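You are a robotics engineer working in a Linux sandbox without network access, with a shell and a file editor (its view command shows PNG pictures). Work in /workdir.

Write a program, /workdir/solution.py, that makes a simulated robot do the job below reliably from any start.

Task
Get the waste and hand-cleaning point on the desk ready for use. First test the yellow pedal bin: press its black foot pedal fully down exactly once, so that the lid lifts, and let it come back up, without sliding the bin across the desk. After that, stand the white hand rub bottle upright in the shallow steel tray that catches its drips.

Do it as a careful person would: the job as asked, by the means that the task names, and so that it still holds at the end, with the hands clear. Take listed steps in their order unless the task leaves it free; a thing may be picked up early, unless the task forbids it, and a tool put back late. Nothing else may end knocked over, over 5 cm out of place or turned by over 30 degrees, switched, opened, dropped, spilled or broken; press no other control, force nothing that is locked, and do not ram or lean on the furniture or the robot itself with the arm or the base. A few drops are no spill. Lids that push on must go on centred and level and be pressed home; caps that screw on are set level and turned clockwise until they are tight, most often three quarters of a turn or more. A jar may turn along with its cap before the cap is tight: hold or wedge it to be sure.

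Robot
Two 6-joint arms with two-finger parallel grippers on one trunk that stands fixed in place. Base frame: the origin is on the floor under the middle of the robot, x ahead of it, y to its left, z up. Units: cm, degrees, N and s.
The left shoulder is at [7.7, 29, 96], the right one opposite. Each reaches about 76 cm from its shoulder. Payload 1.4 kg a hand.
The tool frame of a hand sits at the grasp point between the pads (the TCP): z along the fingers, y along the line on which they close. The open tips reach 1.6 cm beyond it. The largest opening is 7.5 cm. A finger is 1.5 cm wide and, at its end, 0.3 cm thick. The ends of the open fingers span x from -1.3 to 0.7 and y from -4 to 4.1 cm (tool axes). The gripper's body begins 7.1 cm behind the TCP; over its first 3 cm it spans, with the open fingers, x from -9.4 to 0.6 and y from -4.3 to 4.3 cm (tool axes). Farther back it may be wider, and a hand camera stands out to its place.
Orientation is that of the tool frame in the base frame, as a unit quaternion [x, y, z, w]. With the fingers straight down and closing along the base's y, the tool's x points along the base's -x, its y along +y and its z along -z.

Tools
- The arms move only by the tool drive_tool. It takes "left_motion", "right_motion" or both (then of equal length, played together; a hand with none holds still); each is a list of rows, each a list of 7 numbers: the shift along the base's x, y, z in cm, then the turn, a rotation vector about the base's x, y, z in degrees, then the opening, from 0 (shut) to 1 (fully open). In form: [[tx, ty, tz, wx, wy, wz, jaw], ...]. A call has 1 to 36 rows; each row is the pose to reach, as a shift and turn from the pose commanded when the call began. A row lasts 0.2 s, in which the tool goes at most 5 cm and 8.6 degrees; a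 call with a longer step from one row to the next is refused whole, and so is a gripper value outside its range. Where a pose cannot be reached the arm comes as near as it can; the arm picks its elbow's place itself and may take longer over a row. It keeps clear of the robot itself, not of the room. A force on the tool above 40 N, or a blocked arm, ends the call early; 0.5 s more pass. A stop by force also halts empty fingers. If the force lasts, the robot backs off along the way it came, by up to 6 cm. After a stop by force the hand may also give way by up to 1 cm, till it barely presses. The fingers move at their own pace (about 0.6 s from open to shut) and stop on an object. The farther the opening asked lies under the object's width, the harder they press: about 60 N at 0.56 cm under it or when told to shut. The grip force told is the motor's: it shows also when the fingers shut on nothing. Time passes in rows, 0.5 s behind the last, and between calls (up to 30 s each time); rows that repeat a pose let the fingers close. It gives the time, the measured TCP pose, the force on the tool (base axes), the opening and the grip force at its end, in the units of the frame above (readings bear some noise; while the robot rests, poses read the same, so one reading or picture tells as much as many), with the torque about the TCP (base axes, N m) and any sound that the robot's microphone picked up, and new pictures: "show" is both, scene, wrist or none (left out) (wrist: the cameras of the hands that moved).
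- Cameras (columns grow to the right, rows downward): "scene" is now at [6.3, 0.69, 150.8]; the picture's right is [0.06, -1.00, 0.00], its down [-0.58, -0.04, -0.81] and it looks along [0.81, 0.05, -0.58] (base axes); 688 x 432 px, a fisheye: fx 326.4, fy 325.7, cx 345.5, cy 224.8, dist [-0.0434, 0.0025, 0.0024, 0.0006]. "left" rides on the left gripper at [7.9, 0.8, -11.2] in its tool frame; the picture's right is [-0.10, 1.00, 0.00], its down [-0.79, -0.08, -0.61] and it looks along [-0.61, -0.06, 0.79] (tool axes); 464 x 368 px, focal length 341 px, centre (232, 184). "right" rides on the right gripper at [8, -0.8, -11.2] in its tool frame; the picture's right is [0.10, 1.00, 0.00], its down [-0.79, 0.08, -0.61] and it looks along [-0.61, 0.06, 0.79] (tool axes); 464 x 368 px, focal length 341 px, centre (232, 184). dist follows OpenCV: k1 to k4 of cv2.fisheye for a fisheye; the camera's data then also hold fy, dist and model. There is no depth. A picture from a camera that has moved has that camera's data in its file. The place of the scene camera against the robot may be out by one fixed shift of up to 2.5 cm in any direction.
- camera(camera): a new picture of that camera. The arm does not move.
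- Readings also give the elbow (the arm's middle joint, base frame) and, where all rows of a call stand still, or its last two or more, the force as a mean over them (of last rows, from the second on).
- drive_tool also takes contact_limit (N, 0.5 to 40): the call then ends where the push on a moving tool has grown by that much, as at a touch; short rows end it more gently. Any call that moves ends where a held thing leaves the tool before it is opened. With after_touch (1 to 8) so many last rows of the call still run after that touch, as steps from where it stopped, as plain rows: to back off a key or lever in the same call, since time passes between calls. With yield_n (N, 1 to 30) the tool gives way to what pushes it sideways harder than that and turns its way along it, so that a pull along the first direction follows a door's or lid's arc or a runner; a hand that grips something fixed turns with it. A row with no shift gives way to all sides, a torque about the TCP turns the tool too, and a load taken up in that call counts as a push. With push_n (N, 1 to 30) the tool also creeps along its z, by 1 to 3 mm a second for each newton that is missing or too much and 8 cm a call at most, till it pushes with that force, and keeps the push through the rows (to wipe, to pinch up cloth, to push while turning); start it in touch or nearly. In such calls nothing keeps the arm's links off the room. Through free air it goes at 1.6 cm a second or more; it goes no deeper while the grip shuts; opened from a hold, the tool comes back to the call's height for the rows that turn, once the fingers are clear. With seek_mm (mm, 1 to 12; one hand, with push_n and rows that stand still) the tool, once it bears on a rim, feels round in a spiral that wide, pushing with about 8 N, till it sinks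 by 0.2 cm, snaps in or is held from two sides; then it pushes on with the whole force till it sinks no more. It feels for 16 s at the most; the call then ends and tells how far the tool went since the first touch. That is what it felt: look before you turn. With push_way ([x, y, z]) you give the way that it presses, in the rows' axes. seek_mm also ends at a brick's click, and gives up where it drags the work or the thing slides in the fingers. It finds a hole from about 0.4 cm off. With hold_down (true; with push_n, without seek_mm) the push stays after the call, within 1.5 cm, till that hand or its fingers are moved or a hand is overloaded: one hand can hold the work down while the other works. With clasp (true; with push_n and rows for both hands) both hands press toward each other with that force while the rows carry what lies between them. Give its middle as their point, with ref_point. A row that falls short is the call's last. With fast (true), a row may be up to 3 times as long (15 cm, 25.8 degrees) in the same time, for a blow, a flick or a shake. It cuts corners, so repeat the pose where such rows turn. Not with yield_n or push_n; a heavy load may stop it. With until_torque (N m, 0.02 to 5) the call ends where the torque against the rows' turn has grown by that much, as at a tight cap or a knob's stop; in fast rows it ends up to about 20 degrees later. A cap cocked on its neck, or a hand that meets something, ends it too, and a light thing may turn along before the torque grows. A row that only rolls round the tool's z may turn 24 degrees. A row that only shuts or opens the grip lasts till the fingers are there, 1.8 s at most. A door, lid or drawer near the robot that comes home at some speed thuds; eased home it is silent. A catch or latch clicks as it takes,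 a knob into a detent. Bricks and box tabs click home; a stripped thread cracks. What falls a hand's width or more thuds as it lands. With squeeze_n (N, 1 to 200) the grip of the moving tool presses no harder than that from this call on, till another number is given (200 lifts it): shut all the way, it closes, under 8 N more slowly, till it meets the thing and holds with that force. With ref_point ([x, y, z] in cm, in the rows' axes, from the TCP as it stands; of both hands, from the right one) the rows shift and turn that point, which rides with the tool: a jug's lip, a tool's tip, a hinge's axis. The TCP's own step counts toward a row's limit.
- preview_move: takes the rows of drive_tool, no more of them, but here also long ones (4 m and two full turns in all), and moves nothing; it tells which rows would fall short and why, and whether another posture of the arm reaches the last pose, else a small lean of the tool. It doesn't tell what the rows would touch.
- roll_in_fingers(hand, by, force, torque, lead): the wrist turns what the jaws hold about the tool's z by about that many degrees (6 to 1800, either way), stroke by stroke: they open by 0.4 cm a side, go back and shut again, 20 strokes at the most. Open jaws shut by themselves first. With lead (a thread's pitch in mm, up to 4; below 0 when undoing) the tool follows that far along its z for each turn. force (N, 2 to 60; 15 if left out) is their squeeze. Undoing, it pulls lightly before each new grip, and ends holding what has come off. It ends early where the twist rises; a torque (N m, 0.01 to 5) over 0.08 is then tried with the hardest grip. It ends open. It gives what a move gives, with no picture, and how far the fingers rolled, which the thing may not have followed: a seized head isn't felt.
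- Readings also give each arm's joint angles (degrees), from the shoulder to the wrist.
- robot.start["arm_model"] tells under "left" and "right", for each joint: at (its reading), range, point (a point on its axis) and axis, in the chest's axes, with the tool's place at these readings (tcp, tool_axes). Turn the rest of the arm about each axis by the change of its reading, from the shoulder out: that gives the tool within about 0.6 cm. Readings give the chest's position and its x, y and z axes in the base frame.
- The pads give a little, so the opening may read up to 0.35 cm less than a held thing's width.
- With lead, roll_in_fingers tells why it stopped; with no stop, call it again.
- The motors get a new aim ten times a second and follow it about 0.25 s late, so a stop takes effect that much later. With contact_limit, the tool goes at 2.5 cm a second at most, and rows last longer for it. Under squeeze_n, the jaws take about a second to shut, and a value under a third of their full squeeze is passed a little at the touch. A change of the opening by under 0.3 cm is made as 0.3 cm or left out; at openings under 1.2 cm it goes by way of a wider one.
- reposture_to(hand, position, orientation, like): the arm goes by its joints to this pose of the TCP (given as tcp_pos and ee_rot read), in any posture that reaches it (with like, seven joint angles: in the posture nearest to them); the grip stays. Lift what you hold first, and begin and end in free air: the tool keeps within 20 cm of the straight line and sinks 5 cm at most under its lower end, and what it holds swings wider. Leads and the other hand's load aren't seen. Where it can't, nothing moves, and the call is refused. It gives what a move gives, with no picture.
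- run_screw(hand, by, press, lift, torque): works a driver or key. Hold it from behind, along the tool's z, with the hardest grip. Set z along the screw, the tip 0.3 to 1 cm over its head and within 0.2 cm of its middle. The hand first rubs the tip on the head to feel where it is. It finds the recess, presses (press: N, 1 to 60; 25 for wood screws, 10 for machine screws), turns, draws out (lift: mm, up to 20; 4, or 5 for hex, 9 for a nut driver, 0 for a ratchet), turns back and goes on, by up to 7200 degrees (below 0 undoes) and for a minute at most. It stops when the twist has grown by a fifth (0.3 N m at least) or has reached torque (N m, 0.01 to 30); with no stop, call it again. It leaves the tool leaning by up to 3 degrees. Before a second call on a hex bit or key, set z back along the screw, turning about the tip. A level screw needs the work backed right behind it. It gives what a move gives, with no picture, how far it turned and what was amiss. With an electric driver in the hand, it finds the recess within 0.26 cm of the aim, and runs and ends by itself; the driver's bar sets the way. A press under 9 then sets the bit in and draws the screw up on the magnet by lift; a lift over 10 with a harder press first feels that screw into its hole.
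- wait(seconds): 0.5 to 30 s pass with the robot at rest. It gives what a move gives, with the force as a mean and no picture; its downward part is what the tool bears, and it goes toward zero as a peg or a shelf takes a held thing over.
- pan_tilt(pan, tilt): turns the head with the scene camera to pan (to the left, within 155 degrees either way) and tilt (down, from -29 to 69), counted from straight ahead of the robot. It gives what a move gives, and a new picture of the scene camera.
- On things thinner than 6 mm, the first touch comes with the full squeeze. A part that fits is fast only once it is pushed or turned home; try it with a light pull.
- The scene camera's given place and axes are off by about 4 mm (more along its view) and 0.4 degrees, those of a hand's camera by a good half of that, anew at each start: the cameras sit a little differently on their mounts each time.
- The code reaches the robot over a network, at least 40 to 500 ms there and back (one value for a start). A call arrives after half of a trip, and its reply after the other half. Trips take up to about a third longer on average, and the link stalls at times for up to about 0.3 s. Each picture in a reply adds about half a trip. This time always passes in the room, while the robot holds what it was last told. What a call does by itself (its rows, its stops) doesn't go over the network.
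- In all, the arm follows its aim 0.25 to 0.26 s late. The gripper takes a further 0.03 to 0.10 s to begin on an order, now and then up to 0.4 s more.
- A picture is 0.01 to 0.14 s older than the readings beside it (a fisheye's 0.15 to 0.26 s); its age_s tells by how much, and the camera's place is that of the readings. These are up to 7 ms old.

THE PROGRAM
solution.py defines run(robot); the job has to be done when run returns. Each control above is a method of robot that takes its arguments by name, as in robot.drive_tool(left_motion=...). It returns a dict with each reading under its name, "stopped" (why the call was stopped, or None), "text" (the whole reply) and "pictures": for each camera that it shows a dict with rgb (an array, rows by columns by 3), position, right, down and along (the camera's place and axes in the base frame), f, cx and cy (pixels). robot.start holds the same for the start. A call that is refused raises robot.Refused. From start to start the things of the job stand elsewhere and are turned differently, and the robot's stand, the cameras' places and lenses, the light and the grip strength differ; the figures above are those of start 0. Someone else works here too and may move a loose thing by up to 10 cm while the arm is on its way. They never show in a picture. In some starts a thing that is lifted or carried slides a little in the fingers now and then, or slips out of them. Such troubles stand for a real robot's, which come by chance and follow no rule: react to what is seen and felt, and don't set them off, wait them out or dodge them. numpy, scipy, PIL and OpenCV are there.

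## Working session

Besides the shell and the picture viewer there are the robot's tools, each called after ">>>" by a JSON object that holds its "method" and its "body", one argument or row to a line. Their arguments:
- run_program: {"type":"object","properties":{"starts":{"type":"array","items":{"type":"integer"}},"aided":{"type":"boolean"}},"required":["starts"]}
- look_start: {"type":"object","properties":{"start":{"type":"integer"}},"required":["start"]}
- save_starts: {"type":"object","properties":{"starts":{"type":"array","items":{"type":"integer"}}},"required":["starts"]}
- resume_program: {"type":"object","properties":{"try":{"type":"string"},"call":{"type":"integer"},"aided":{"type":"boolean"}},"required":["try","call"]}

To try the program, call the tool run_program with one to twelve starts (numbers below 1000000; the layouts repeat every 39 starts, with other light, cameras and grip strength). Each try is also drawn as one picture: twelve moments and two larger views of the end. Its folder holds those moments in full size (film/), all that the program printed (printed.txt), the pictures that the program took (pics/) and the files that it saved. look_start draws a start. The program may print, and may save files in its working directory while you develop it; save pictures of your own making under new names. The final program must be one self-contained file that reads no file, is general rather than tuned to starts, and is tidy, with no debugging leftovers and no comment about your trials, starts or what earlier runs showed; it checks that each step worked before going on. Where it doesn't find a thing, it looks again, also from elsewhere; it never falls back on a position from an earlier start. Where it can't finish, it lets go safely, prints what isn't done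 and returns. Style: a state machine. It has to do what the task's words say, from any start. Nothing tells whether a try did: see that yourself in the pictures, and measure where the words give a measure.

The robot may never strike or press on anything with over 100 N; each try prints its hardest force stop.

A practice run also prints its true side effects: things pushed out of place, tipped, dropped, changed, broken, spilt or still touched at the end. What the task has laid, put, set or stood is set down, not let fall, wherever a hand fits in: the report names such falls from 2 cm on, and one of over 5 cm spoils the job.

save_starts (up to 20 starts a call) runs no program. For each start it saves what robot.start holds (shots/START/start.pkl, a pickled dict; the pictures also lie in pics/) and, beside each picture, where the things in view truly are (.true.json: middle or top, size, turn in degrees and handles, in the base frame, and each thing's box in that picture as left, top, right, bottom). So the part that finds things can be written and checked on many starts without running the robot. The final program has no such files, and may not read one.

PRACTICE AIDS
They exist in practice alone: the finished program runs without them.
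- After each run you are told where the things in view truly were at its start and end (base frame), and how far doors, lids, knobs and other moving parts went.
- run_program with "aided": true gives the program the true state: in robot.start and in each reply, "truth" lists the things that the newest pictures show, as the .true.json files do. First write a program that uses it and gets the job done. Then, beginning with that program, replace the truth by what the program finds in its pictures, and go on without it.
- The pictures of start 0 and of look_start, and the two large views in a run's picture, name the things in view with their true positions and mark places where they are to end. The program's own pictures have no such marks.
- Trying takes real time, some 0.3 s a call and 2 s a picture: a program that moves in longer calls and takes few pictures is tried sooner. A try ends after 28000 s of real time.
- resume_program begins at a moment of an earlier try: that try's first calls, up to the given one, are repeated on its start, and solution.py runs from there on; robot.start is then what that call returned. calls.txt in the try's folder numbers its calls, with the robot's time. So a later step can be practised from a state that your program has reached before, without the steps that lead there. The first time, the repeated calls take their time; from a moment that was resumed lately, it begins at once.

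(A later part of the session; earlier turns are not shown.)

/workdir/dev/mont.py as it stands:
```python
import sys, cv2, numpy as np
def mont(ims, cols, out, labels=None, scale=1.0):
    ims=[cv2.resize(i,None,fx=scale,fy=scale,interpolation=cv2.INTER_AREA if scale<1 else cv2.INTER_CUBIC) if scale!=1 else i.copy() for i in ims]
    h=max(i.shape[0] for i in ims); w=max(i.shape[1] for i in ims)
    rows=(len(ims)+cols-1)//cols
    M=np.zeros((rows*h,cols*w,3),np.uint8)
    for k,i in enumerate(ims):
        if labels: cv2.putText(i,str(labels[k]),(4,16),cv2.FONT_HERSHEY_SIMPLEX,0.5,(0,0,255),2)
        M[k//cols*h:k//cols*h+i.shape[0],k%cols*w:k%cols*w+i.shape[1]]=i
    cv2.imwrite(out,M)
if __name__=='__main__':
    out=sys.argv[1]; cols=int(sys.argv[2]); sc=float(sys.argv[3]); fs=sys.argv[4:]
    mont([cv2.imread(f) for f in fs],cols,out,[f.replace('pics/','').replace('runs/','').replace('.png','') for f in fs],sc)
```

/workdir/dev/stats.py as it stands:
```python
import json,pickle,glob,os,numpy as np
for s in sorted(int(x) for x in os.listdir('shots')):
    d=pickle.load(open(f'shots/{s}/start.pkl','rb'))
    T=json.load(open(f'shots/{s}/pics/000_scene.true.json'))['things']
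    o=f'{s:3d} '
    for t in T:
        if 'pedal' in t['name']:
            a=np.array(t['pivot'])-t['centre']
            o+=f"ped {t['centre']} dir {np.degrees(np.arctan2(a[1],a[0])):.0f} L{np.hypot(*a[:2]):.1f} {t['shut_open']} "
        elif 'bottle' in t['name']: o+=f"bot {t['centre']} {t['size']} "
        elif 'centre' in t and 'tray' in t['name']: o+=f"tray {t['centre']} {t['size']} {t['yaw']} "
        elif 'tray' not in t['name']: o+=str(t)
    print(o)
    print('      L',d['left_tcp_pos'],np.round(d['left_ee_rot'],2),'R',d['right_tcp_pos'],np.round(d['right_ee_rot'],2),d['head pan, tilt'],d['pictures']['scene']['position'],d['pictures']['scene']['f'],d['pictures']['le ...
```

```bash
cd /workdir; python3 dev/stats.py | tail -38 | cut -c1-260; python3 - <<'E'
import cv2
a=cv2.imread('shots/3/pics/000_scene.png')[0:220,200:520]
b=cv2.imread('shots/16/pics/000_scene.png')[0:220,220:540]
import numpy as np
cv2.imwrite('view/z.png',cv2.resize(np.hstack([a,b]),None,fx=3,fy=3,interpolation=cv2.INTER_CUBIC))
E
```

```text
 20 ped [66.0, -18.4, 78.9] dir -1 L24.5 [0.0, 6.0] bot [59.3, -2.7, 84.5] [6.8, 6.8, 19.0] tray [68.0, 24.9, 75.9] [20.0, 12.0, 1.8] 24.0 
      L [30.34, 14.06, 95.94] [0. 1. 0. 0.] R [26.64, -45.93, 95.75] [ 0.    1.   -0.01  0.  ] [-2.8, 55.5] [  4.03  -0.42 147.34] 326.4 341.4
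 21 ped [62.4, -7.7, 78.9] dir 5 L24.5 [0.0, 6.0] bot [57.7, 10.1, 84.5] [6.8, 6.8, 19.0] tray [55.1, 24.3, 75.9] [20.0, 12.0, 1.8] 180.0 
      L [31.4, 23.96, 95.86] [0. 1. 0. 0.] R [28.45, -43.14, 95.71] [ 0.  1. -0. -0.] [-15.7, 37.8] [  5.72  -2.89 150.36] 326.4 341.4
 22 ped [65.4, -16.0, 78.9] dir 4 L24.4 [0.0, 6.0] bot [57.5, 3.5, 84.5] [6.8, 6.8, 19.0] tray [65.0, 29.0, 75.9] [20.0, 12.0, 1.8] -11.0 
      L [33.2, 21.26, 98.77] [ 0.  1. -0.  0.] R [27.71, -44.59, 95.77] [ 0.  1. -0. -0.] [-6.0, 42.4] [  5.62  -1.08 149.52] 326.4 341.4
 23 ped [63.0, -17.9, 78.9] dir 4 L24.6 [0.0, 6.0] bot [52.2, -0.2, 84.5] [6.8, 6.8, 19.0] tray [50.8, 19.1, 75.9] [20.0, 12.0, 1.8] -95.0 
      L [31.08, 11.99, 96.02] [ 0.  1. -0.  0.] R [26.46, -46.28, 98.51] [ 0.  1. -0.  0.] [23.5, 34.9] [  5.45   4.38 150.9 ] 326.4 341.4
 24 ped [64.4, -26.4, 78.9] dir -6 L24.5 [0.0, 6.0] bot [61.5, -12.8, 84.5] [6.8, 6.8, 19.0] 
      L [26.99, 4.61, 95.98] [0. 1. 0. 0.] R [23.71, -48.97, 101.06] [ 0.    1.   -0.01  0.  ] [-2.5, 59.8] [  3.39  -0.34 146.71] 326.4 341.4
 25 ped [63.5, 40.0, 78.9] dir 42 L24.6 [0.0, 6.0] bot [48.9, 42.3, 84.5] [6.8, 6.8, 19.0] tray [32.3, 56.9, 75.9] [20.0, 12.0, 1.8] 127.0 
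      L [27.29, 28.59, 95.88] [0. 1. 0. 0.] R [27.17, 2.47, 95.96] [-0.  1.  0.  0.] [62.4, 68.8] [ -1.57   5.8  145.57] 326.4 341.4
 26 ped [60.3, -9.2, 78.9] dir 3 L24.5 [0.0, 6.0] bot [50.5, 15.8, 84.5] [6.8, 6.8, 19.0] tray [71.4, 17.3, 75.9] [20.0, 12.0, 1.8] 147.0 
      L [33.99, 19.37, 95.84] [ 0.    1.   -0.   -0.01] R [28.05, -43.39, 99.82] [ 0.  1. -0. -0.] [28.1, 38.9] [  4.76   5.01 150.15] 326.4 341.4
 27 ped [62.2, -13.4, 78.9] dir 2 L24.5 [0.0, 6.0] bot [67.2, 7.0, 84.5] [6.8, 6.8, 19.0] tray [57.5, 24.3, 75.9] [20.0, 12.0, 1.8] 142.0 
      L [35.44, 17.59, 95.95] [-0.  1.  0.  0.] R [27.6, -44.15, 99.12] [ 0.  1. -0. -0.] [16.8, 40.2] [  5.45   3.03 149.91] 326.4 341.4
 28 ped [59.6, -18.8, 78.9] dir -0 L24.5 [0.0, 6.0] bot [56.0, -11.0, 84.5] [6.8, 6.8, 19.0] tray [69.6, 21.0, 75.9] [20.0, 12.0, 1.8] -94.0 
      L [32.03, 9.18, 96.04] [ 0.    1.   -0.01  0.  ] R [28.62, -17.02, 101.27] [-0.  1.  0.  0.] [-4.7, 32.2] [  6.53  -0.91 151.43] 326.4 341.4
 29 ped [50.5, -19.2, 78.9] dir -5 L24.5 [0.0, 6.0] bot [50.2, 0.3, 84.5] [6.8, 6.8, 19.0] tray [58.3, 17.4, 75.9] [20.0, 12.0, 1.8] -117.0 
      L [30.36, 13.87, 99.55] [ 0.  1. -0.  0.] R [26.09, -46.57, 95.81] [ 0.    1.   -0.01 -0.  ] [-6.6, 46.9] [  5.11  -1.13 148.72] 326.4 341.4
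 30 ped [54.7, -15.5, 78.9] dir -3 L24.5 [0.0, 6.0] bot [53.7, 4.8, 84.5] [6.8, 6.8, 19.0] {'name': 'soiled waste bin', 'centre': [69.7, -16.2, 92.2], 'size': [25.0, 25.0, 34.5], 'yaw': -93.0, 'tilt': 0, 'foot_top_z': [75.0, 109.5], 'box': [317, 8, 444, 136]}{
      L [30.45, 13.43, 101.2] [ 0.  1.  0. -0.] R [35.06, -17.92, 95.92] [ 0.  1.  0. -0.] [-7.2, 66.7] [  2.24  -0.87 145.82] 326.4 341.4
 31 ped [64.3, -17.5, 78.9] dir -3 L24.5 [0.0, 6.0] bot [75.7, 0.7, 84.5] [6.8, 6.8, 19.0] tray [64.5, 26.0, 75.9] [20.0, 12.0, 1.8] -45.0 
      L [31.12, 11.72, 96.0] [ 0.  1. -0.  0.] R [26.93, -45.27, 101.41] [ 0.  1. -0.  0.] [-9.9, 36.9] [  6.03  -1.85 150.52] 326.4 341.4
 32 ped [65.5, -6.8, 78.9] dir 4 L24.4 [0.0, 6.0] bot [64.0, 17.2, 84.5] [6.8, 6.8, 19.0] tray [65.2, 38.8, 75.9] [20.0, 12.0, 1.8] -147.0 
      L [35.03, 22.73, 95.93] [ 0.  1. -0.  0.] R [29.6, -40.91, 95.67] [ 0.  1. -0. -0.] [7.9, 64.9] [  2.52   0.99 146.03] 326.4 341.4
 33 ped [33.9, -64.0, 78.9] dir -48 L24.5 [0.0, 6.0] bot [33.9, -54.0, 84.5] [6.8, 6.8, 19.0] tray [59.7, -34.6, 75.9] [20.0, 12.0, 1.8] 78.0 
      L [27.15, -1.8, 96.2] [ 0.  1. -0. -0.] R [24.0, -31.18, 99.56] [-0.  1.  0.  0.] [-69.1, 50.0] [ -1.26  -8.77 148.2 ] 326.4 341.4
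 34 ped [56.1, -23.3, 78.9] dir -3 L24.4 [0.0, 6.0] bot [61.7, -1.2, 84.5] [6.8, 6.8, 19.0] tray [67.3, 15.6, 75.9] [20.0, 12.0, 1.8] 154.0 
      L [30.85, 12.38, 98.97] [ 0.  1. -0. -0.] R [25.45, -47.46, 95.81] [ 0.  1. -0. -0.] [-7.5, 52.6] [  4.37  -1.19 147.78] 326.4 341.4
 35 ped [57.2, -16.1, 78.9] dir -1 L24.5 [0.0, 6.0] bot [66.4, 2.6, 84.5] [6.8, 6.8, 19.0] tray [56.1, 21.0, 75.9] [20.0, 12.0, 1.8] -88.0 
      L [30.37, 13.6, 95.94] [ 0.  1. -0. -0.] R [27.01, -45.64, 95.69] [ 0.  1. -0. -0.] [-7.3, 28.8] [  6.7   -1.44 152.09] 326.4 341.4
 36 ped [58.0, -9.0, 78.9] dir 1 L24.5 [0.0, 6.0] bot [52.7, 15.1, 84.5] [6.8, 6.8, 19.0] {'name': 'soiled waste bin', 'centre': [73.0, -8.8, 92.2], 'size': [25.0, 25.0, 34.5], 'yaw': -89.0, 'tilt': 0, 'foot_top_z': [75.0, 109.5], 'box': [475, 164, 600, 316]}{
      L [29.37, 15.81, 99.54] [ 0.  1. -0.  0.] R [30.94, -12.32, 96.03] [-0.    1.    0.01  0.  ] [35.3, 46.0] [  3.45   5.71 148.87] 326.4 341.4
 37 ped [70.2, -24.9, 78.9] dir -4 L24.6 [0.0, 6.0] bot [53.8, -3.0, 84.5] [6.8, 6.8, 19.0] tray [69.2, -0.4, 75.9] [20.0, 12.0, 1.8] 88.0 
      L [25.62, 9.44, 101.01] [ 0.  1. -0.  0.] R [35.1, -18.24, 95.95] [0. 1. 0. 0.] [9.0, 31.7] [  6.47   1.75 151.52] 326.4 341.4
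 38 ped [50.7, -24.2, 78.9] dir -3 L24.5 [0.0, 6.0] bot [59.5, -5.7, 84.5] [6.8, 6.8, 19.0] tray [53.4, 20.0, 75.9] [20.0, 12.0, 1.8] -108.0 
      L [30.31, 14.17, 95.92] [0. 1. 0. 0.] R [25.27, -47.73, 95.79] [ 0.  1. -0. -0.] [2.2, 61.4] [  3.16   0.29 146.5 ] 326.4 341.4
```

View /workdir/view/z.png

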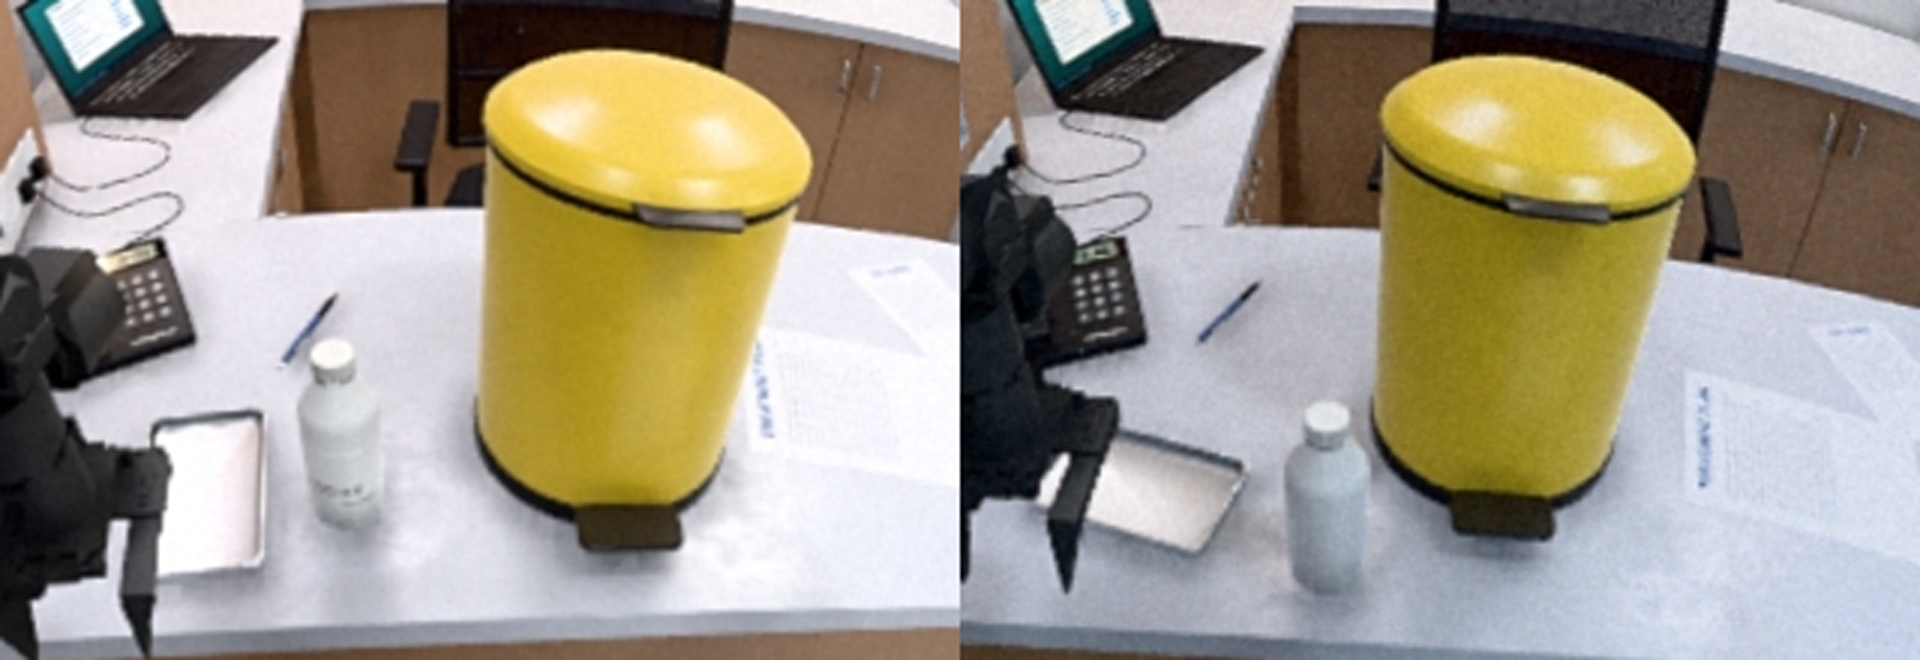

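```bash
cd /workdir
cat > dev/lib.py <<'E'
import json,pickle,numpy as np,cv2
from scipy.spatial.transform import Rotation as Rot
def load(s): return pickle.load(open(f'/workdir/shots/{s}/start.pkl','rb'))
def truth(s):
    out={}
    for c in ('scene','left','right'):
        for t in json.load(open(f'/workdir/shots/{s}/pics/000_{c}.true.json'))['things']:
            if 'pedal' in t['name']: out.setdefault('pedal',t)
            elif 'bottle' in t['name']: out.setdefault('bottle',t)
            elif 'tray' in t['name'] and 'centre' in t: out.setdefault('tray',t)
            else: out.setdefault(t['name'],t)
    return out
def project(p,P):
    P=np.asarray(P,float)-p['position']
    x,y,z=P@np.asarray(p['right']),P@np.asarray(p['down']),P@np.asarray(p['along'])
    if p.get('model')=='fisheye':
        r=np.hypot(x,y)+1e-9; th=np.arctan2(r,z); k=p['dist']
        d=th*(1+k[0]*th**2+k[1]*th**4+k[2]*th**6+k[3]*th**8)/r
        return np.stack([p['f']*x*d+p['cx'],p['fy']*y*d+p['cy']],-1)
    return np.stack([p['f']*x/z+p['cx'],p['f']*y/z+p['cy']],-1)
def topdown(p,z=75,xr=(-10,130),yr=(-100,100),res=0.25):
    xs=np.arange(xr[1],xr[0],-res); ys=np.arange(yr[1],yr[0],-res)
    X,Y=np.meshgrid(xs,ys,indexing='ij')
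    uv=project(p,np.stack([X,Y,np.full_like(X,z)],-1)).astype(np.float32)
    im=cv2.remap(p['rgb'],uv[...,0],uv[...,1],cv2.INTER_CUBIC)
    return im,lambda x,y:(int(round((yr[1]-y)/res)),int(round((xr[1]-x)/res)))
E
cat > dev/t1.py <<'E'
from lib import *; from mont import mont
ims=[];L=[0,5,8,9,25,33]
for s in L:
    d=load(s);T=truth(s)
    im,f=topdown(d['pictures']['scene'],res=1/3)
    im=im[...,::-1].copy()
    for x in range(0,130,20): cv2.line(im,f(x,100),f(x,-100),(0,160,0),1)
    for y in range(-100,101,20): cv2.line(im,f(-10,y),f(130,y),(0,160,0),1)
    for k in ('pedal','bottle','tray'):
        if k in T: cv2.circle(im,f(*T[k]['centre'][:2]),3,(0,0,255),-1)
    for y in (30,-30): cv2.circle(im,f(6,y),5,(255,0,0),-1)
    ims.append(im)
mont(ims,3,'../view/z.png',L)
for s in (5,30,36):
    for k,v in truth(s).items():
        if k not in('pedal','bottle'): print(s,k,{a:b for a,b in v.items() if a in('centre','size','yaw','pivot','handles')})
E
cd dev; python3 t1.py
```

```text
5 instrument tray {'size': [18.0, 10.0], 'yaw': -137.0}
5 soiled waste bin {'centre': [47.5, -79.6, 92.2], 'size': [25.0, 25.0, 34.5], 'yaw': -137.0}
5 treatment plan sheet {'centre': [15.1, -91.7, 75.0]}
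5 soiled waste bin lid {'centre': [47.4, -79.5, 111.3], 'handles': [[38.2, -69.5, 110.1]], 'pivot': [55.9, -88.8, 109.9]}
30 instrument tray {'size': [18.0, 10.0], 'yaw': 81.0}
30 soiled waste bin {'centre': [69.7, -16.2, 92.2], 'size': [25.0, 25.0, 34.5], 'yaw': -93.0}
30 soiled waste bin lid {'centre': [69.6, -16.2, 111.3], 'handles': [[56.0, -15.6, 110.1]], 'pivot': [82.2, -16.8, 109.9]}
36 instrument tray {'size': [18.0, 10.0], 'yaw': 1.0}
36 soiled waste bin {'centre': [73.0, -8.8, 92.2], 'size': [25.0, 25.0, 34.5], 'yaw': -89.0}
36 soiled waste bin lid {'centre': [72.9, -8.8, 111.3], 'handles': [[59.3, -9.0, 110.1]], 'pivot': [85.5, -8.7, 109.9]}
```

View /workdir/view/z.png

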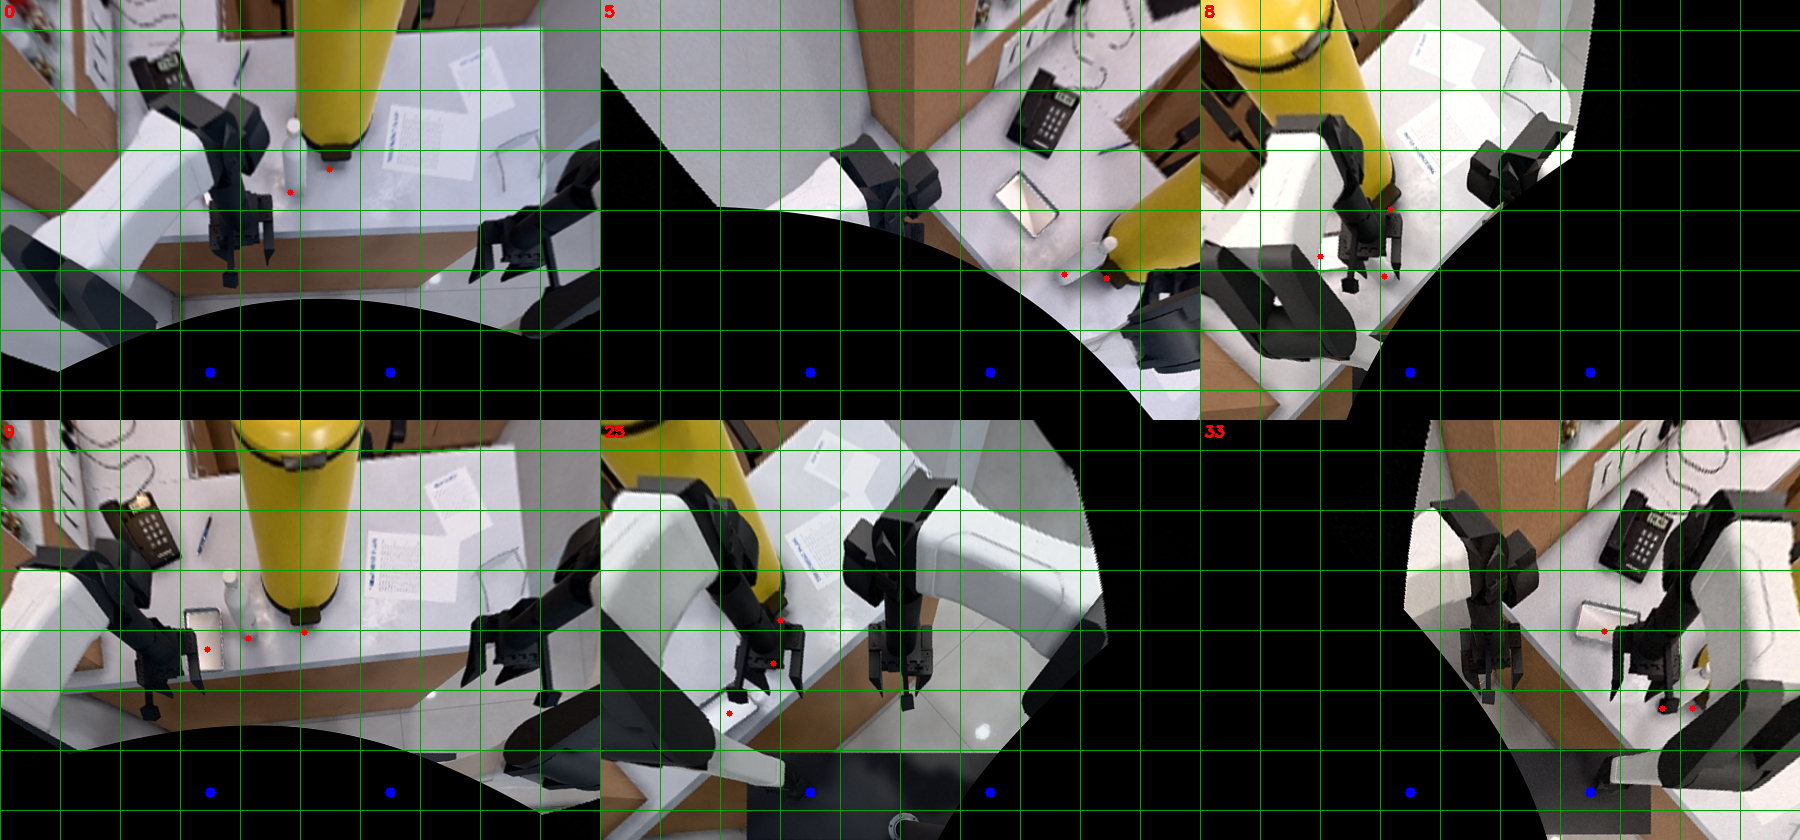

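```bash
cd /workdir/dev; cat > kin0.py <<'E'
from lib import *
def fk(m,q):
    R=np.eye(3);t=np.zeros(3);pts=[];axs=[]
    for i in range(7):
        a=np.array(m['axis'][i]);p=np.array(m['point'][i])
        pts.append(R@p+t);axs.append(R@a)
        if not a.any(): continue
        r=Rot.from_rotvec(a/np.linalg.norm(a)*np.radians(q[i]-m['at'][i])).as_matrix()
        t=R@(p-r@p)+t;R=R@r
    return R@np.array(m['tcp'])+t,R@np.array(m['tool_axes']).T,np.array(pts),np.array(axs)
if __name__=='__main__':
  np.set_printoptions(precision=2,suppress=True)
  for s in (0,8,33):
    d=load(s)
    for h in ('left','right'):
        m=d['arm_model'][h]
        p,R,pts,axs=fk(m,[0,0,0,90,0,90,0])
        print(s,h,p,R.T.ravel());
        if s==0: print(np.hstack([pts,axs]))
        else: print(pts.ravel())
E
python3 kin0.py
```

```text
0 left [56.53 30.   28.  ] [-0. -0. -1.  0.  1. -0.  1. -0. -0.]
[[ 6.   30.   -4.09  0.    0.   -1.  ]
 [ 8.   30.    0.    0.    1.    0.  ]
 [ 8.   30.    0.    0.    0.    0.  ]
 [ 8.   30.   26.4   0.    1.   -0.  ]
 [32.5  29.99 32.4   0.    1.   -0.  ]
 [39.9  30.   36.36  0.   -0.    1.  ]
 [43.43 30.   32.4  -1.    0.    0.  ]]
0 right [ 56.53 -30.    27.99] [-0.  0. -1. -0.  1.  0.  1. -0. -0.]
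[[  6.   -30.    -4.09   0.     0.     1.  ]
 [  8.   -30.     0.     0.     1.     0.  ]
 [  8.   -30.     0.     0.     0.     0.  ]
 [  8.   -30.    26.4    0.     1.    -0.  ]
 [ 32.5  -30.    32.4    0.     1.     0.  ]
 [ 39.9  -30.    36.34  -0.     0.    -1.  ]
 [ 43.43 -30.    32.39   1.    -0.    -0.  ]]
8 left [56.53 30.   28.01] [ 0. -0. -1. -0.  1. -0.  1.  0.  0.]
[ 6.   30.   -4.09  8.   30.   -0.    8.   30.   -0.    8.   30.   26.4
 32.5  30.   32.4  39.9  30.   36.36 43.43 29.99 32.41]
8 right [ 56.53 -30.    27.99] [-0.  0. -1. -0.  1.  0.  1.  0. -0.]
[  6.   -30.    -4.09   8.01 -30.     0.     8.01 -30.     0.     8.
 -30.    26.4   32.5  -30.    32.39  39.9  -30.    36.34  43.43 -30.
  32.39]
33 left [56.52 29.99 28.  ] [-0. -0. -1.  0.  1. -0.  1. -0. -0.]
[ 6.   30.   -4.09  8.   29.99  0.    8.   29.99  0.    8.   30.   26.41
 32.49 30.   32.4  39.89 30.   36.35 43.42 30.   32.39]
33 right [ 56.53 -30.    28.  ] [-0. -0. -1. -0.  1. -0.  1.  0.  0.]
[  6.   -30.    -4.09   8.   -29.99  -0.     8.   -29.99  -0.     8.
 -29.99  26.4   32.5  -29.99  32.4   39.9  -30.01  36.35  43.43 -30.
  32.41]
```

```bash
cd /workdir
cat > dev/xbase.py <<'E'
import pickle
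import numpy as np, cv2
from scipy.spatial.transform import Rotation as Rot
np.set_printoptions(precision=2,suppress=True,linewidth=200)
R0=np.array([[0,0,1.],[0,1,0],[-1,0,0]])
def orient(yaw,pitch,roll=0.):
    return Rot.from_euler('ZYX',[yaw,pitch,roll],degrees=True).as_matrix()@R0
def base(h): return np.array([6.,30. if h=='left' else -30.,96.])
def ik(h,p,R):
    W=p-16.63*R[:,2]-4.4*R[:,0]-base(h)
    az=np.arctan2(W[1],W[0])
    M=Rot.from_euler('z',-az).as_matrix()@R@R0.T
    pit,yaw,roll=Rot.from_matrix(M).as_euler('YZX')
    r=np.hypot(W[0],W[1])-2-7.4*np.cos(pit); z=W[2]+7.4*np.sin(pit)
    a,b=26.4,np.hypot(24.5,6); d=np.hypot(r,z)
    c=(d*d-a*a-b*b)/(2*a*b)
    if abs(c)>1: return None
    bend=np.arccos(c)
    sh=np.arctan2(r,z)-np.arctan2(b*np.sin(bend),a+b*np.cos(bend))
    el=bend+np.arctan2(6,24.5)
    return np.degrees([az,sh,el,pit-sh-el+np.pi/2,yaw,roll])
def fk(h,q):
    az,sh,el,wp,yaw,roll=q
    E=lambda s,a:Rot.from_euler(s,a,degrees=True).as_matrix()
    p=base(h)+E('Z',az)@[2,0,0]+E('ZY',[az,sh])@[0,0,26.4]+E('ZY',[az,sh+el-90])@[24.5,0,6]
    A=E('ZY',[az,sh+el-90+wp]); R=A@E('ZX',[yaw,roll])@R0
    return p+A@[7.4,0,0]+16.63*R[:,2]+4.4*R[:,0],R
class X:
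    def __init__(s,robot):
        s.r=robot; s.last=robot.start; s.log=[]; s.jaw={'left':1.,'right':1.}
        s.cmd={h:s.pose(h) for h in('left','right')}
    def pose(s,h): return np.array(s.last[h+'_tcp_pos']),Rot.from_quat(s.last[h+'_ee_rot']).as_matrix()
    def rows(s,h,path,jaw):
        p0,r0=s.cmd[h]
        return [[*map(float,p-p0),*map(float,Rot.from_matrix(R@r0.T).as_rotvec(degrees=True)),jaw] for p,R in path]
    def play(s,h,path,jaw=None,tag='',**k):
        if jaw is not None: s.jaw[h]=jaw
        for i in range(0,len(path),36):
            part=path[i:i+36]
            s.last=s.r.drive_tool(**{h+'_motion':s.rows(h,part,s.jaw[h])},**k)
            s.cmd[h]=part[-1]
            s.report(h,tag)
            if s.last['stopped']: print(s.last['text']); break
        return s.last
    def report(s,h,tag):
        p,R=s.pose(h); l=s.last
        print(tag,h,'t',l['t'],'pos',p,'err',p-s.cmd[h][0],Rot.from_matrix(R@s.cmd[h][1].T).as_rotvec(degrees=True),'F',np.array(l[h+'_ft_force']),'w',l[h+'_gripper_width'],l[h+'_finger_force'],l.get('sound',''))
    def joint(s,h,q1,jaw=None,**k):
        q0=ik(h,*s.cmd[h]); q1=np.array(q1,float)
        for n in range(2,200):
            path=[fk(h,q0+(q1-q0)*u) for u in np.linspace(0,1,n)]
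            if all(np.linalg.norm(a[0]-b[0])<3.5 and Rot.from_matrix(a[1]@b[1].T).magnitude()<np.radians(7.5) for a,b in zip(path,path[1:])): break
        return s.play(h,path[1:]+path[-1:],jaw,**k)
    def line(s,h,p1,R1=None,jaw=None,step=2.,**k):
        p0,r0=s.cmd[h]; R1=r0 if R1 is None else R1; p1=np.array(p1,float)
        w=Rot.from_matrix(R1@r0.T).as_rotvec()
        n=int(max(np.linalg.norm(p1-p0)/step,np.degrees(np.linalg.norm(w))/6))+1
        return s.play(h,[(p0+(p1-p0)*u,Rot.from_rotvec(w*u).as_matrix()@r0) for u in np.linspace(0,1,n+1)[1:]],jaw,**k)
    def snap(s,cam,tag):
        r=s.r.camera(camera=cam); s.keep(r,tag); return r
    def keep(s,r,tag):
        s.log.append((tag,{**{k:v for k,v in s.last.items() if k!='pictures'},**r}))
    def save(s): pickle.dump(s.log,open('log.pkl','wb'))
    def thing(s,name,r=None):
        for t in (r or s.r.start)['truth']:
            if name in t['name'] and 'centre' in t: return t
E
cat > dev/x1.py <<'E'
def run(robot):
    x=X(robot)
    print(type(robot.start['truth']),robot.start['truth'])
    for h in('left','right'):
        print(h,ik(h,*x.pose(h)),robot.start[h+'_joint angles'])
    r=x.joint('left',[60,-45,135,60,0,0],tag='park')
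    print(r['text']); print(list(r))
    x.joint('right',[-50,-45,135,60,0,0],tag='park')
    r=robot.pan_tilt(pan=0,tilt=48); x.keep(r,'survey'); print(r['text']); print(list(r))
    h='right'
    for i,(p,o) in enumerate([([35,-8,112],(40,20,0)),([35,-8,112],(40,20,90)),([35,-8,112],(40,20,-90))]):
        x.joint(h,ik(h,np.array(p,float),orient(*o)),jaw=1. if i==0 else 0.,tag='show')
        r=x.snap('scene','show%d'%i)
        x.snap('right','show%d'%i)
    print(r['text'],list(r))
    x.save()
E
cat dev/xbase.py dev/x1.py > solution.py; python3 -c "
from solution import *
print(fk('left',[60,-45,135,60,0,0])[0])
for p,o in [([35,-8,112],(40,20,0)),([35,-8,112],(40,20,90)),([35,-8,112],(40,20,-90))]:
    q=ik('right',np.array(p,float),orient(*o)); print(q,fk('right',q)[0])
"
```

```text
[14.02 43.89 97.66]
[ 35.4  -25.71 119.02  16.74   4.32  -1.58] [ 35.  -8. 112.]
[ 23.38 -28.23 129.59   9.43  15.59  84.17] [ 35.  -8. 112.]
[ 47.18 -30.1  130.69   9.56  -6.75 -87.53] [ 35.  -8. 112.]
```

>>> {"method": "run_program", "body": {
  "starts": [0],
  "aided": true
}}

```text
start 0: the program ran to its end; ended at 23 s after 12 calls; force stops 0; side effects: none; picture: runs/004_start0/film.png
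truly, at the start (base frame, cm): soiled waste bin pedal middle [73.6, -9.7, 78.9], turned to -0.0 degrees (shut 0.0, open 6.0); hand rub bottle middle [66.0, 3.2, 84.5], turned 83.0 degrees
truly, at the end (base frame, cm): soiled waste bin pedal middle [73.6, -9.7, 78.9], turned to -0.0 degrees (shut 0.0, open 6.0); hand rub bottle middle [66.0, 3.2, 84.5], turned 83.0 degrees; instrument tray top [69.9, 28.9, 75.3], turned 12.0 degrees
truly, parts that move: soiled waste bin pedal turns from 0 (shut) to 6 (open) degrees: -0 at the start, -0 to -0 on the way, -0 at the end
0.006]
right_ft_force: [0.1, 0.6, -0.1]
right_ft_torque: [0.0, 0.02, 0.02]
right_gripper_width: 7.5
right_finger_force: 0.0
right_joint angles: [-28.0, 6.1, 0.0, 103.6, 70.6, 90.7, -27.9]
right_elbow: [10.31, -32.29, 122.2]
left joints allow a turn about the tool's z of: [110.0, -110.0]
chest position: [0.0, -0.01, 95.99]
chest axes: [[1.0, 0.0, 0.0], [0.0, 1.0, 0.0], [0.0, 0.0, 1.0]]
head pan, tilt: [3.7, 35.4]
['stopped', 'text', 't', 'left_tcp_pos', 'left_ee_rot', 'left_ft_force', 'left_ft_torque', 'left_gripper_width', 'left_finger_force', 'left_joint angles', 'left_elbow', 'right_tcp_pos', 'right_ee_rot', 'right_ft_force', 'right_ft_torque', 'right_gripper_width', 'right_finger_force', 'right_joint angles', 'right_elbow', "left joints allow a turn about the tool's z of", 'chest position', 'chest axes', 'head pan, tilt', 'truth', 'pictures']
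park right t 6.3 pos [ 16.46 -42.15  97.89] err [0.15 0.13 0.23] [ 0.28 -0.25  0.63] F [ 0.5 -0.4  2.2] w 7.5 0.1 
t: 7.7
left_tcp_pos: [14.01, 43.88, 97.83]
left_ee_rot: [-0.484, 0.836, 0.131, 0.222]
left_ft_force: [1.4, 0.1, 1.4]
left_ft_torque: [-0.04, 0.05, 0.06]
left_gripper_width: 7.5
left_finger_force: 0.1
left_joint angles: [-59.7, -44.8, 0.0, 134.6, 60.4, 90.4, 0.2]
left_elbow: [-2.43, 15.71, 114.7]
right_tcp_pos: [16.46, -42.15, 97.89]
right_ee_rot: [0.404, 0.877, -0.105, 0.236]
right_ft_force: [1.0, -1.2, 2.7]
right_ft_torque: [0.03, -0.02, 0.09]
right_gripper_width: 7.5
right_finger_force: 0.0
right_joint angles: [-49.8, -44.7, 0.0, 134.3, 60.5, 89.5, -0.2]
right_elbow: [-4.71, -17.3, 114.8]
chest position: [0.0, -0.01, 95.99]
chest axes: [[1.0, 0.0, 0.0], [0.0, 1.0, 0.0], [0.0, 0.0, 1.0]]
head pan, tilt: [0.1, 48.0]
['stopped', 'text', 't', 'left_tcp_pos', 'left_ee_rot', 'left_ft_force', 'left_ft_torque', 'left_gripper_width', 'left_finger_force', 'left_joint angles', 'left_elbow', 'right_tcp_pos', 'right_ee_rot', 'right_ft_force', 'right_ft_torque', 'right_gripper_width', 'right_finger_force', 'right_joint angles', 'right_elbow', 'chest position', 'chest axes', 'head pan, tilt', 'truth', 'pictures']
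show right t 12.0 pos [ 34.82  -8.16 111.77] err [-0.18 -0.16 -0.23] [-0.13  0.65 -0.4 ] F [0.8 0.6 0.1] w 7.5 0.1 
show right t 16.1 pos [ 35.08  -8.01 111.98] err [ 0.08 -0.01 -0.02] [-0.48  0.    0.17] F [ 0.6  1.4 -0.4] w 0.0 43.4 
show right t 22.4 pos [ 35.08  -7.93 111.95] err [ 0.08  0.07 -0.05] [ 0.04  0.36 -0.01] F [2.1 1.1 1.2] w 0.0 43.4 
taken ['stopped', 'text', 'taken', 'truth', 'pictures']
```

```bash
cd /workdir; ls runs/004_start0 runs/004_start0/pics; head -14 runs/004_start0/printed.txt | cut -c1-400; python3 - <<'E'
import pickle,cv2,sys
sys.path.insert(0,'dev')
from mont import mont
L=pickle.load(open('runs/004_start0/log.pkl','rb'))
ims=[p['rgb'][...,::-1] for t,r in L for c,p in r['pictures'].items() if c=='scene']
mont(ims,2,'view/z.png',scale=1.4)
E
```

```text
runs/004_start0:
calls.txt
film
film.png
log.pkl
pics
printed.txt
solution.py

runs/004_start0/pics:
000_left.json
000_left.png
000_right.json
000_right.png
000_scene.json
000_scene.png
004_scene.json
004_scene.png
006_scene.json
006_scene.png
007_right.json
007_right.png
009_scene.json
009_scene.png
010_right.json
010_right.png
013_scene.json
013_scene.png
014_right.json
014_right.png
<class 'list'> [{'name': 'soiled waste bin pedal', 'centre': [73.6, -9.7, 78.9], 'handles': [[73.3, -9.7, 79.4]], 'moves': 'turns', 'axis': [0.04, -1.0, 0.0], 'pivot': [98.1, -8.8, 78.6], 'now': -0.0, 'shut_open': [0.0, 6.0]}, {'name': 'hand rub bottle', 'centre': [66.0, 3.2, 84.5], 'size': [6.8, 6.8, 19.0], 'yaw': 83.0, 'tilt': 0, 'foot_top_z': [75.0, 94.0]}]
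left [-29.93  13.43  87.16  79.33  -0.36 -29.7 ] [29.9, 13.4, 0.0, 87.2, 79.4, 89.6, 29.7]
right [-27.92   6.11 103.69  70.59  -0.73 -27.81] [-28.0, 6.1, 0.0, 103.6, 70.6, 90.6, -27.9]
park left t 3.8 pos [14.03 43.87 97.83] err [ 0.01 -0.02  0.17] [-0.01  0.15  0.01] F [ 3.2  0.  -1. ] w 7.5 0.1 
t: 3.8
left_tcp_pos: [14.03, 43.87, 97.83]
left_ee_rot: [-0.483, 0.837, 0.13, 0.223]
left_ft_force: [3.2, 0.0, -1.0]
left_ft_torque: [0.08, 0.0, 0.1]
left_gripper_width: 7.5
left_finger_force: 0.1
left_joint angles: [-59.7, -44.8, 0.0, 134.6, 60.4, 90.4, 0.2]
left_elbow: [-2.43, 15.71, 114.7]
right_tcp_pos: [27.77, -44.1, 95.62]
```

View /workdir/view/z.png

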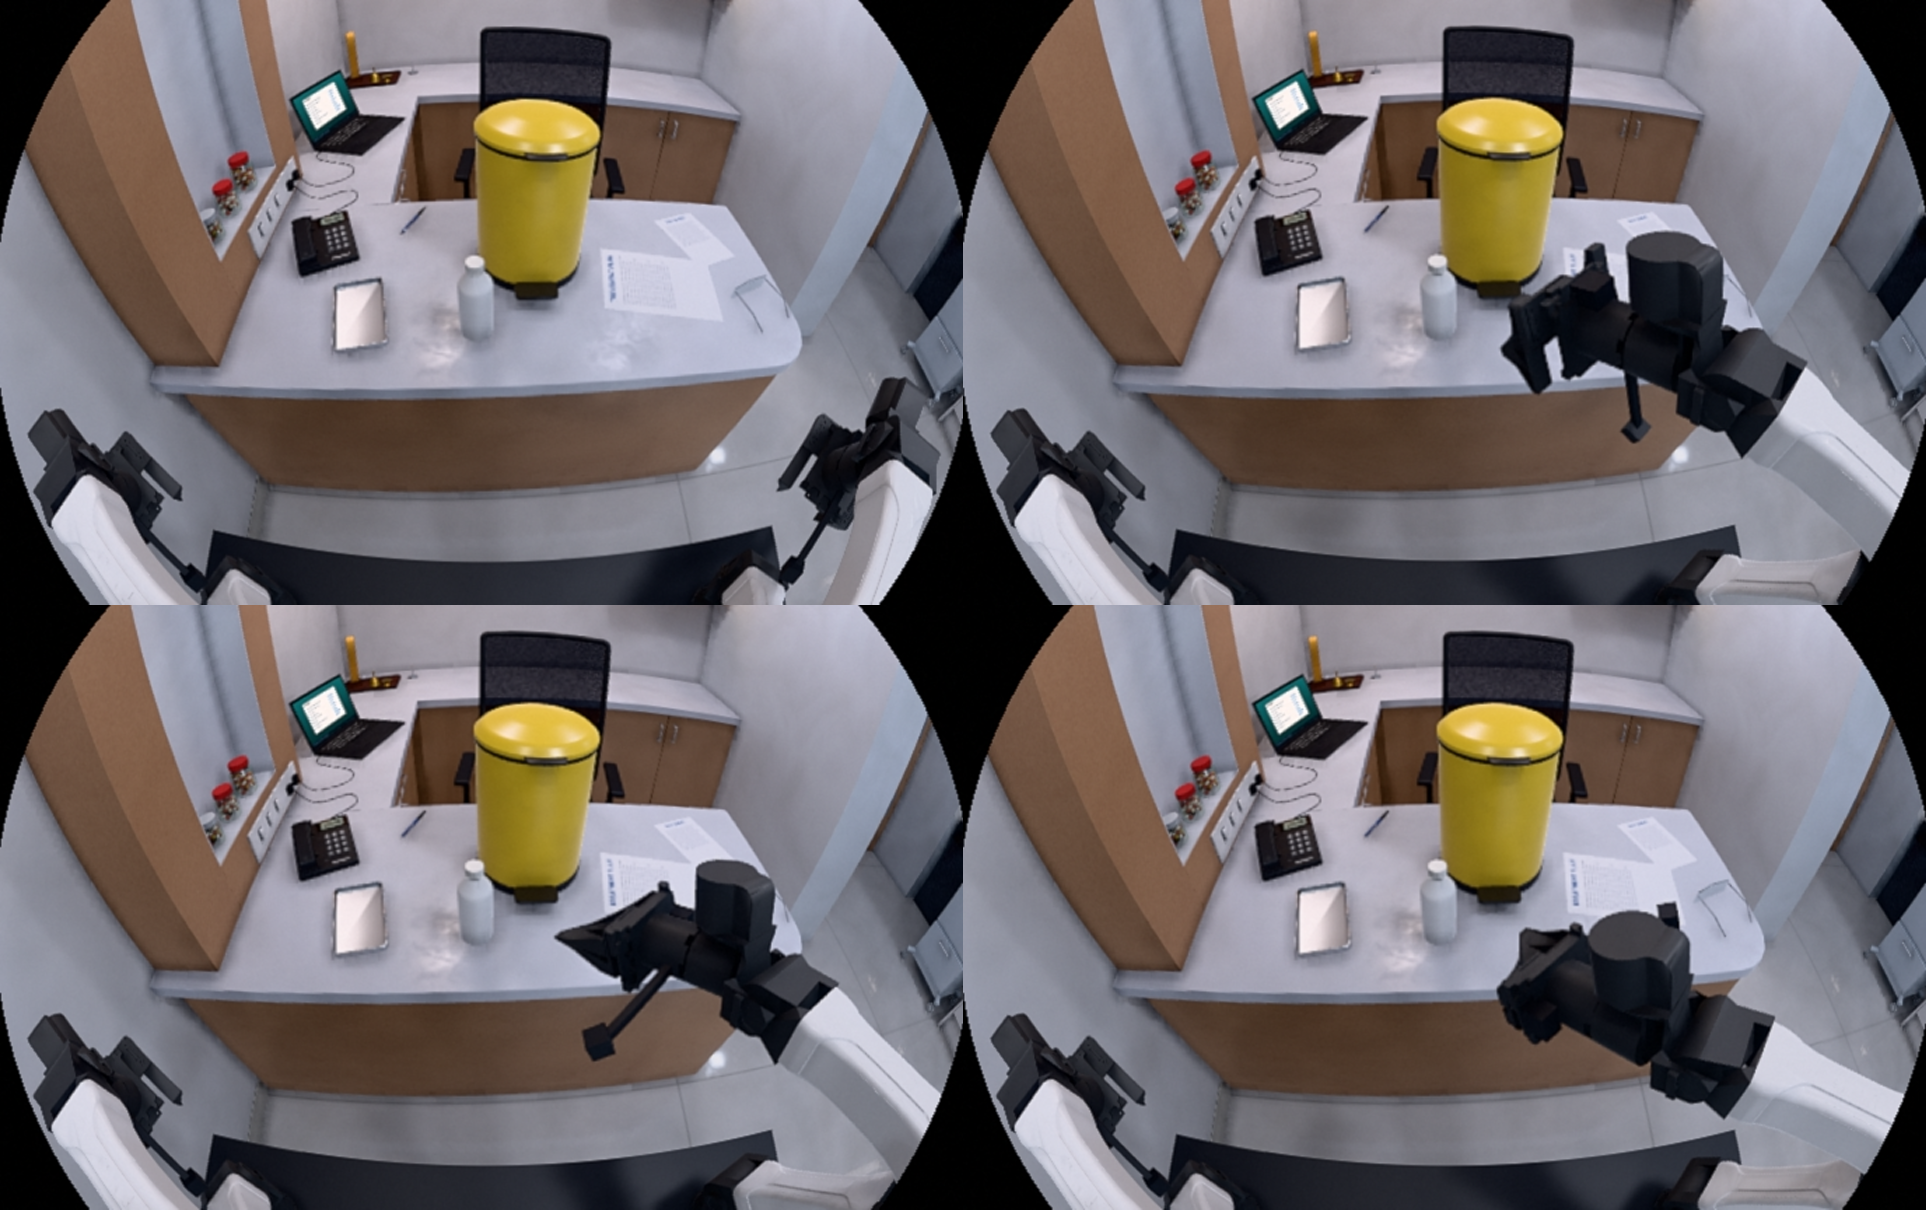

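```bash
cd /workdir
cat > dev/x2.py <<'E'
def run(robot):
    x=X(robot)
    x.joint('left',[60,-45,135,60,0,0],tag='park')
    x.joint('right',[-50,-45,135,60,0,0],jaw=0.,tag='park')
    r=robot.pan_tilt(pan=0,tilt=45); x.keep(r,'survey')
    P=x.thing('pedal',r); B=x.thing('bottle',r); T=x.thing('tray',r)
    h='right'; top=np.array(P['handles'][0]); d=top-base(h); az=np.degrees(np.arctan2(d[1],d[0]))
    o=(az,38,-90) if np.hypot(*d[:2])>62 else (az,50,0)
    R=orient(*o); fw=np.array([np.cos(np.radians(az)),np.sin(np.radians(az)),0])
    tip=top-1.6*R[:,2]
    x.joint(h,[az,-45,135,60,0,0])
    x.joint(h,ik(h,tip+[0,0,10]-12*fw,R),tag='far'); x.snap(h,'far')
    x.line(h,tip+[0,0,5]-4*fw,tag='mid'); x.snap(h,'mid')
    x.line(h,tip+[0,0,2.5],tag='hover'); x.snap(h,'hover'); x.snap('scene','hover')
    for dz in np.arange(1.5,-6.1,-0.5):
        r=x.line(h,tip+[0,0,dz],step=0.3,tag='dz%.1f'%dz)
        if dz in(0,-1.5,-2.5,-3.5,-4.5):
            print('   now',x.thing('pedal',x.snap('scene','dz%.1f'%dz))['now'])
        if r['stopped'] or r[h+'_ft_force'][2]>30: break
    x.snap(h,'down'); print('   now',x.thing('pedal',x.snap('scene','down'))['now'])
    x.line(h,tip+[0,0,4],step=0.5,tag='up'); print('   now',x.thing('pedal',x.snap('scene','up'))['now'])
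    x.line(h,tip+[0,0,10]-12*fw); x.joint(h,[az,-45,135,60,0,0]); x.joint('right',[-50,-45,135,60,0,0])
    h='left'; c=np.array(B['centre'])+[0,0,8.3]; d=c-base(h); az=np.degrees(np.arctan2(d[1],d[0]))
    fw=np.array([np.cos(np.radians(az)),np.sin(np.radians(az)),0])
    x.joint(h,[az,-45,135,60,0,0])
    for back,up,pit in ((16,-2,45),(9,0,40),(4,0,30),(0,0,30)):
        q=ik(h,c-back*fw+[0,0,up],orient(az,pit))
        print(q); x.joint(h,q,tag='b'); x.snap(h,'b%d'%back)
    x.snap('scene','open')
    x.play(h,[x.cmd[h]]*5,jaw=0.,tag='shut'); x.snap(h,'shut')
    x.line(h,c+[0,0,4],step=1,tag='lift'); x.snap(h,'lift'); print(x.thing('bottle',x.snap('scene','lift')))
    x.line(h,c+[0,0,0],step=.5,tag='set')
    x.play(h,[x.cmd[h]]*5,jaw=1.,tag='open')
    x.line(h,c-10*fw,tag='back')
    x.save()
E
cat dev/xbase.py dev/x2.py > solution.py
```

```text
(no output)
```

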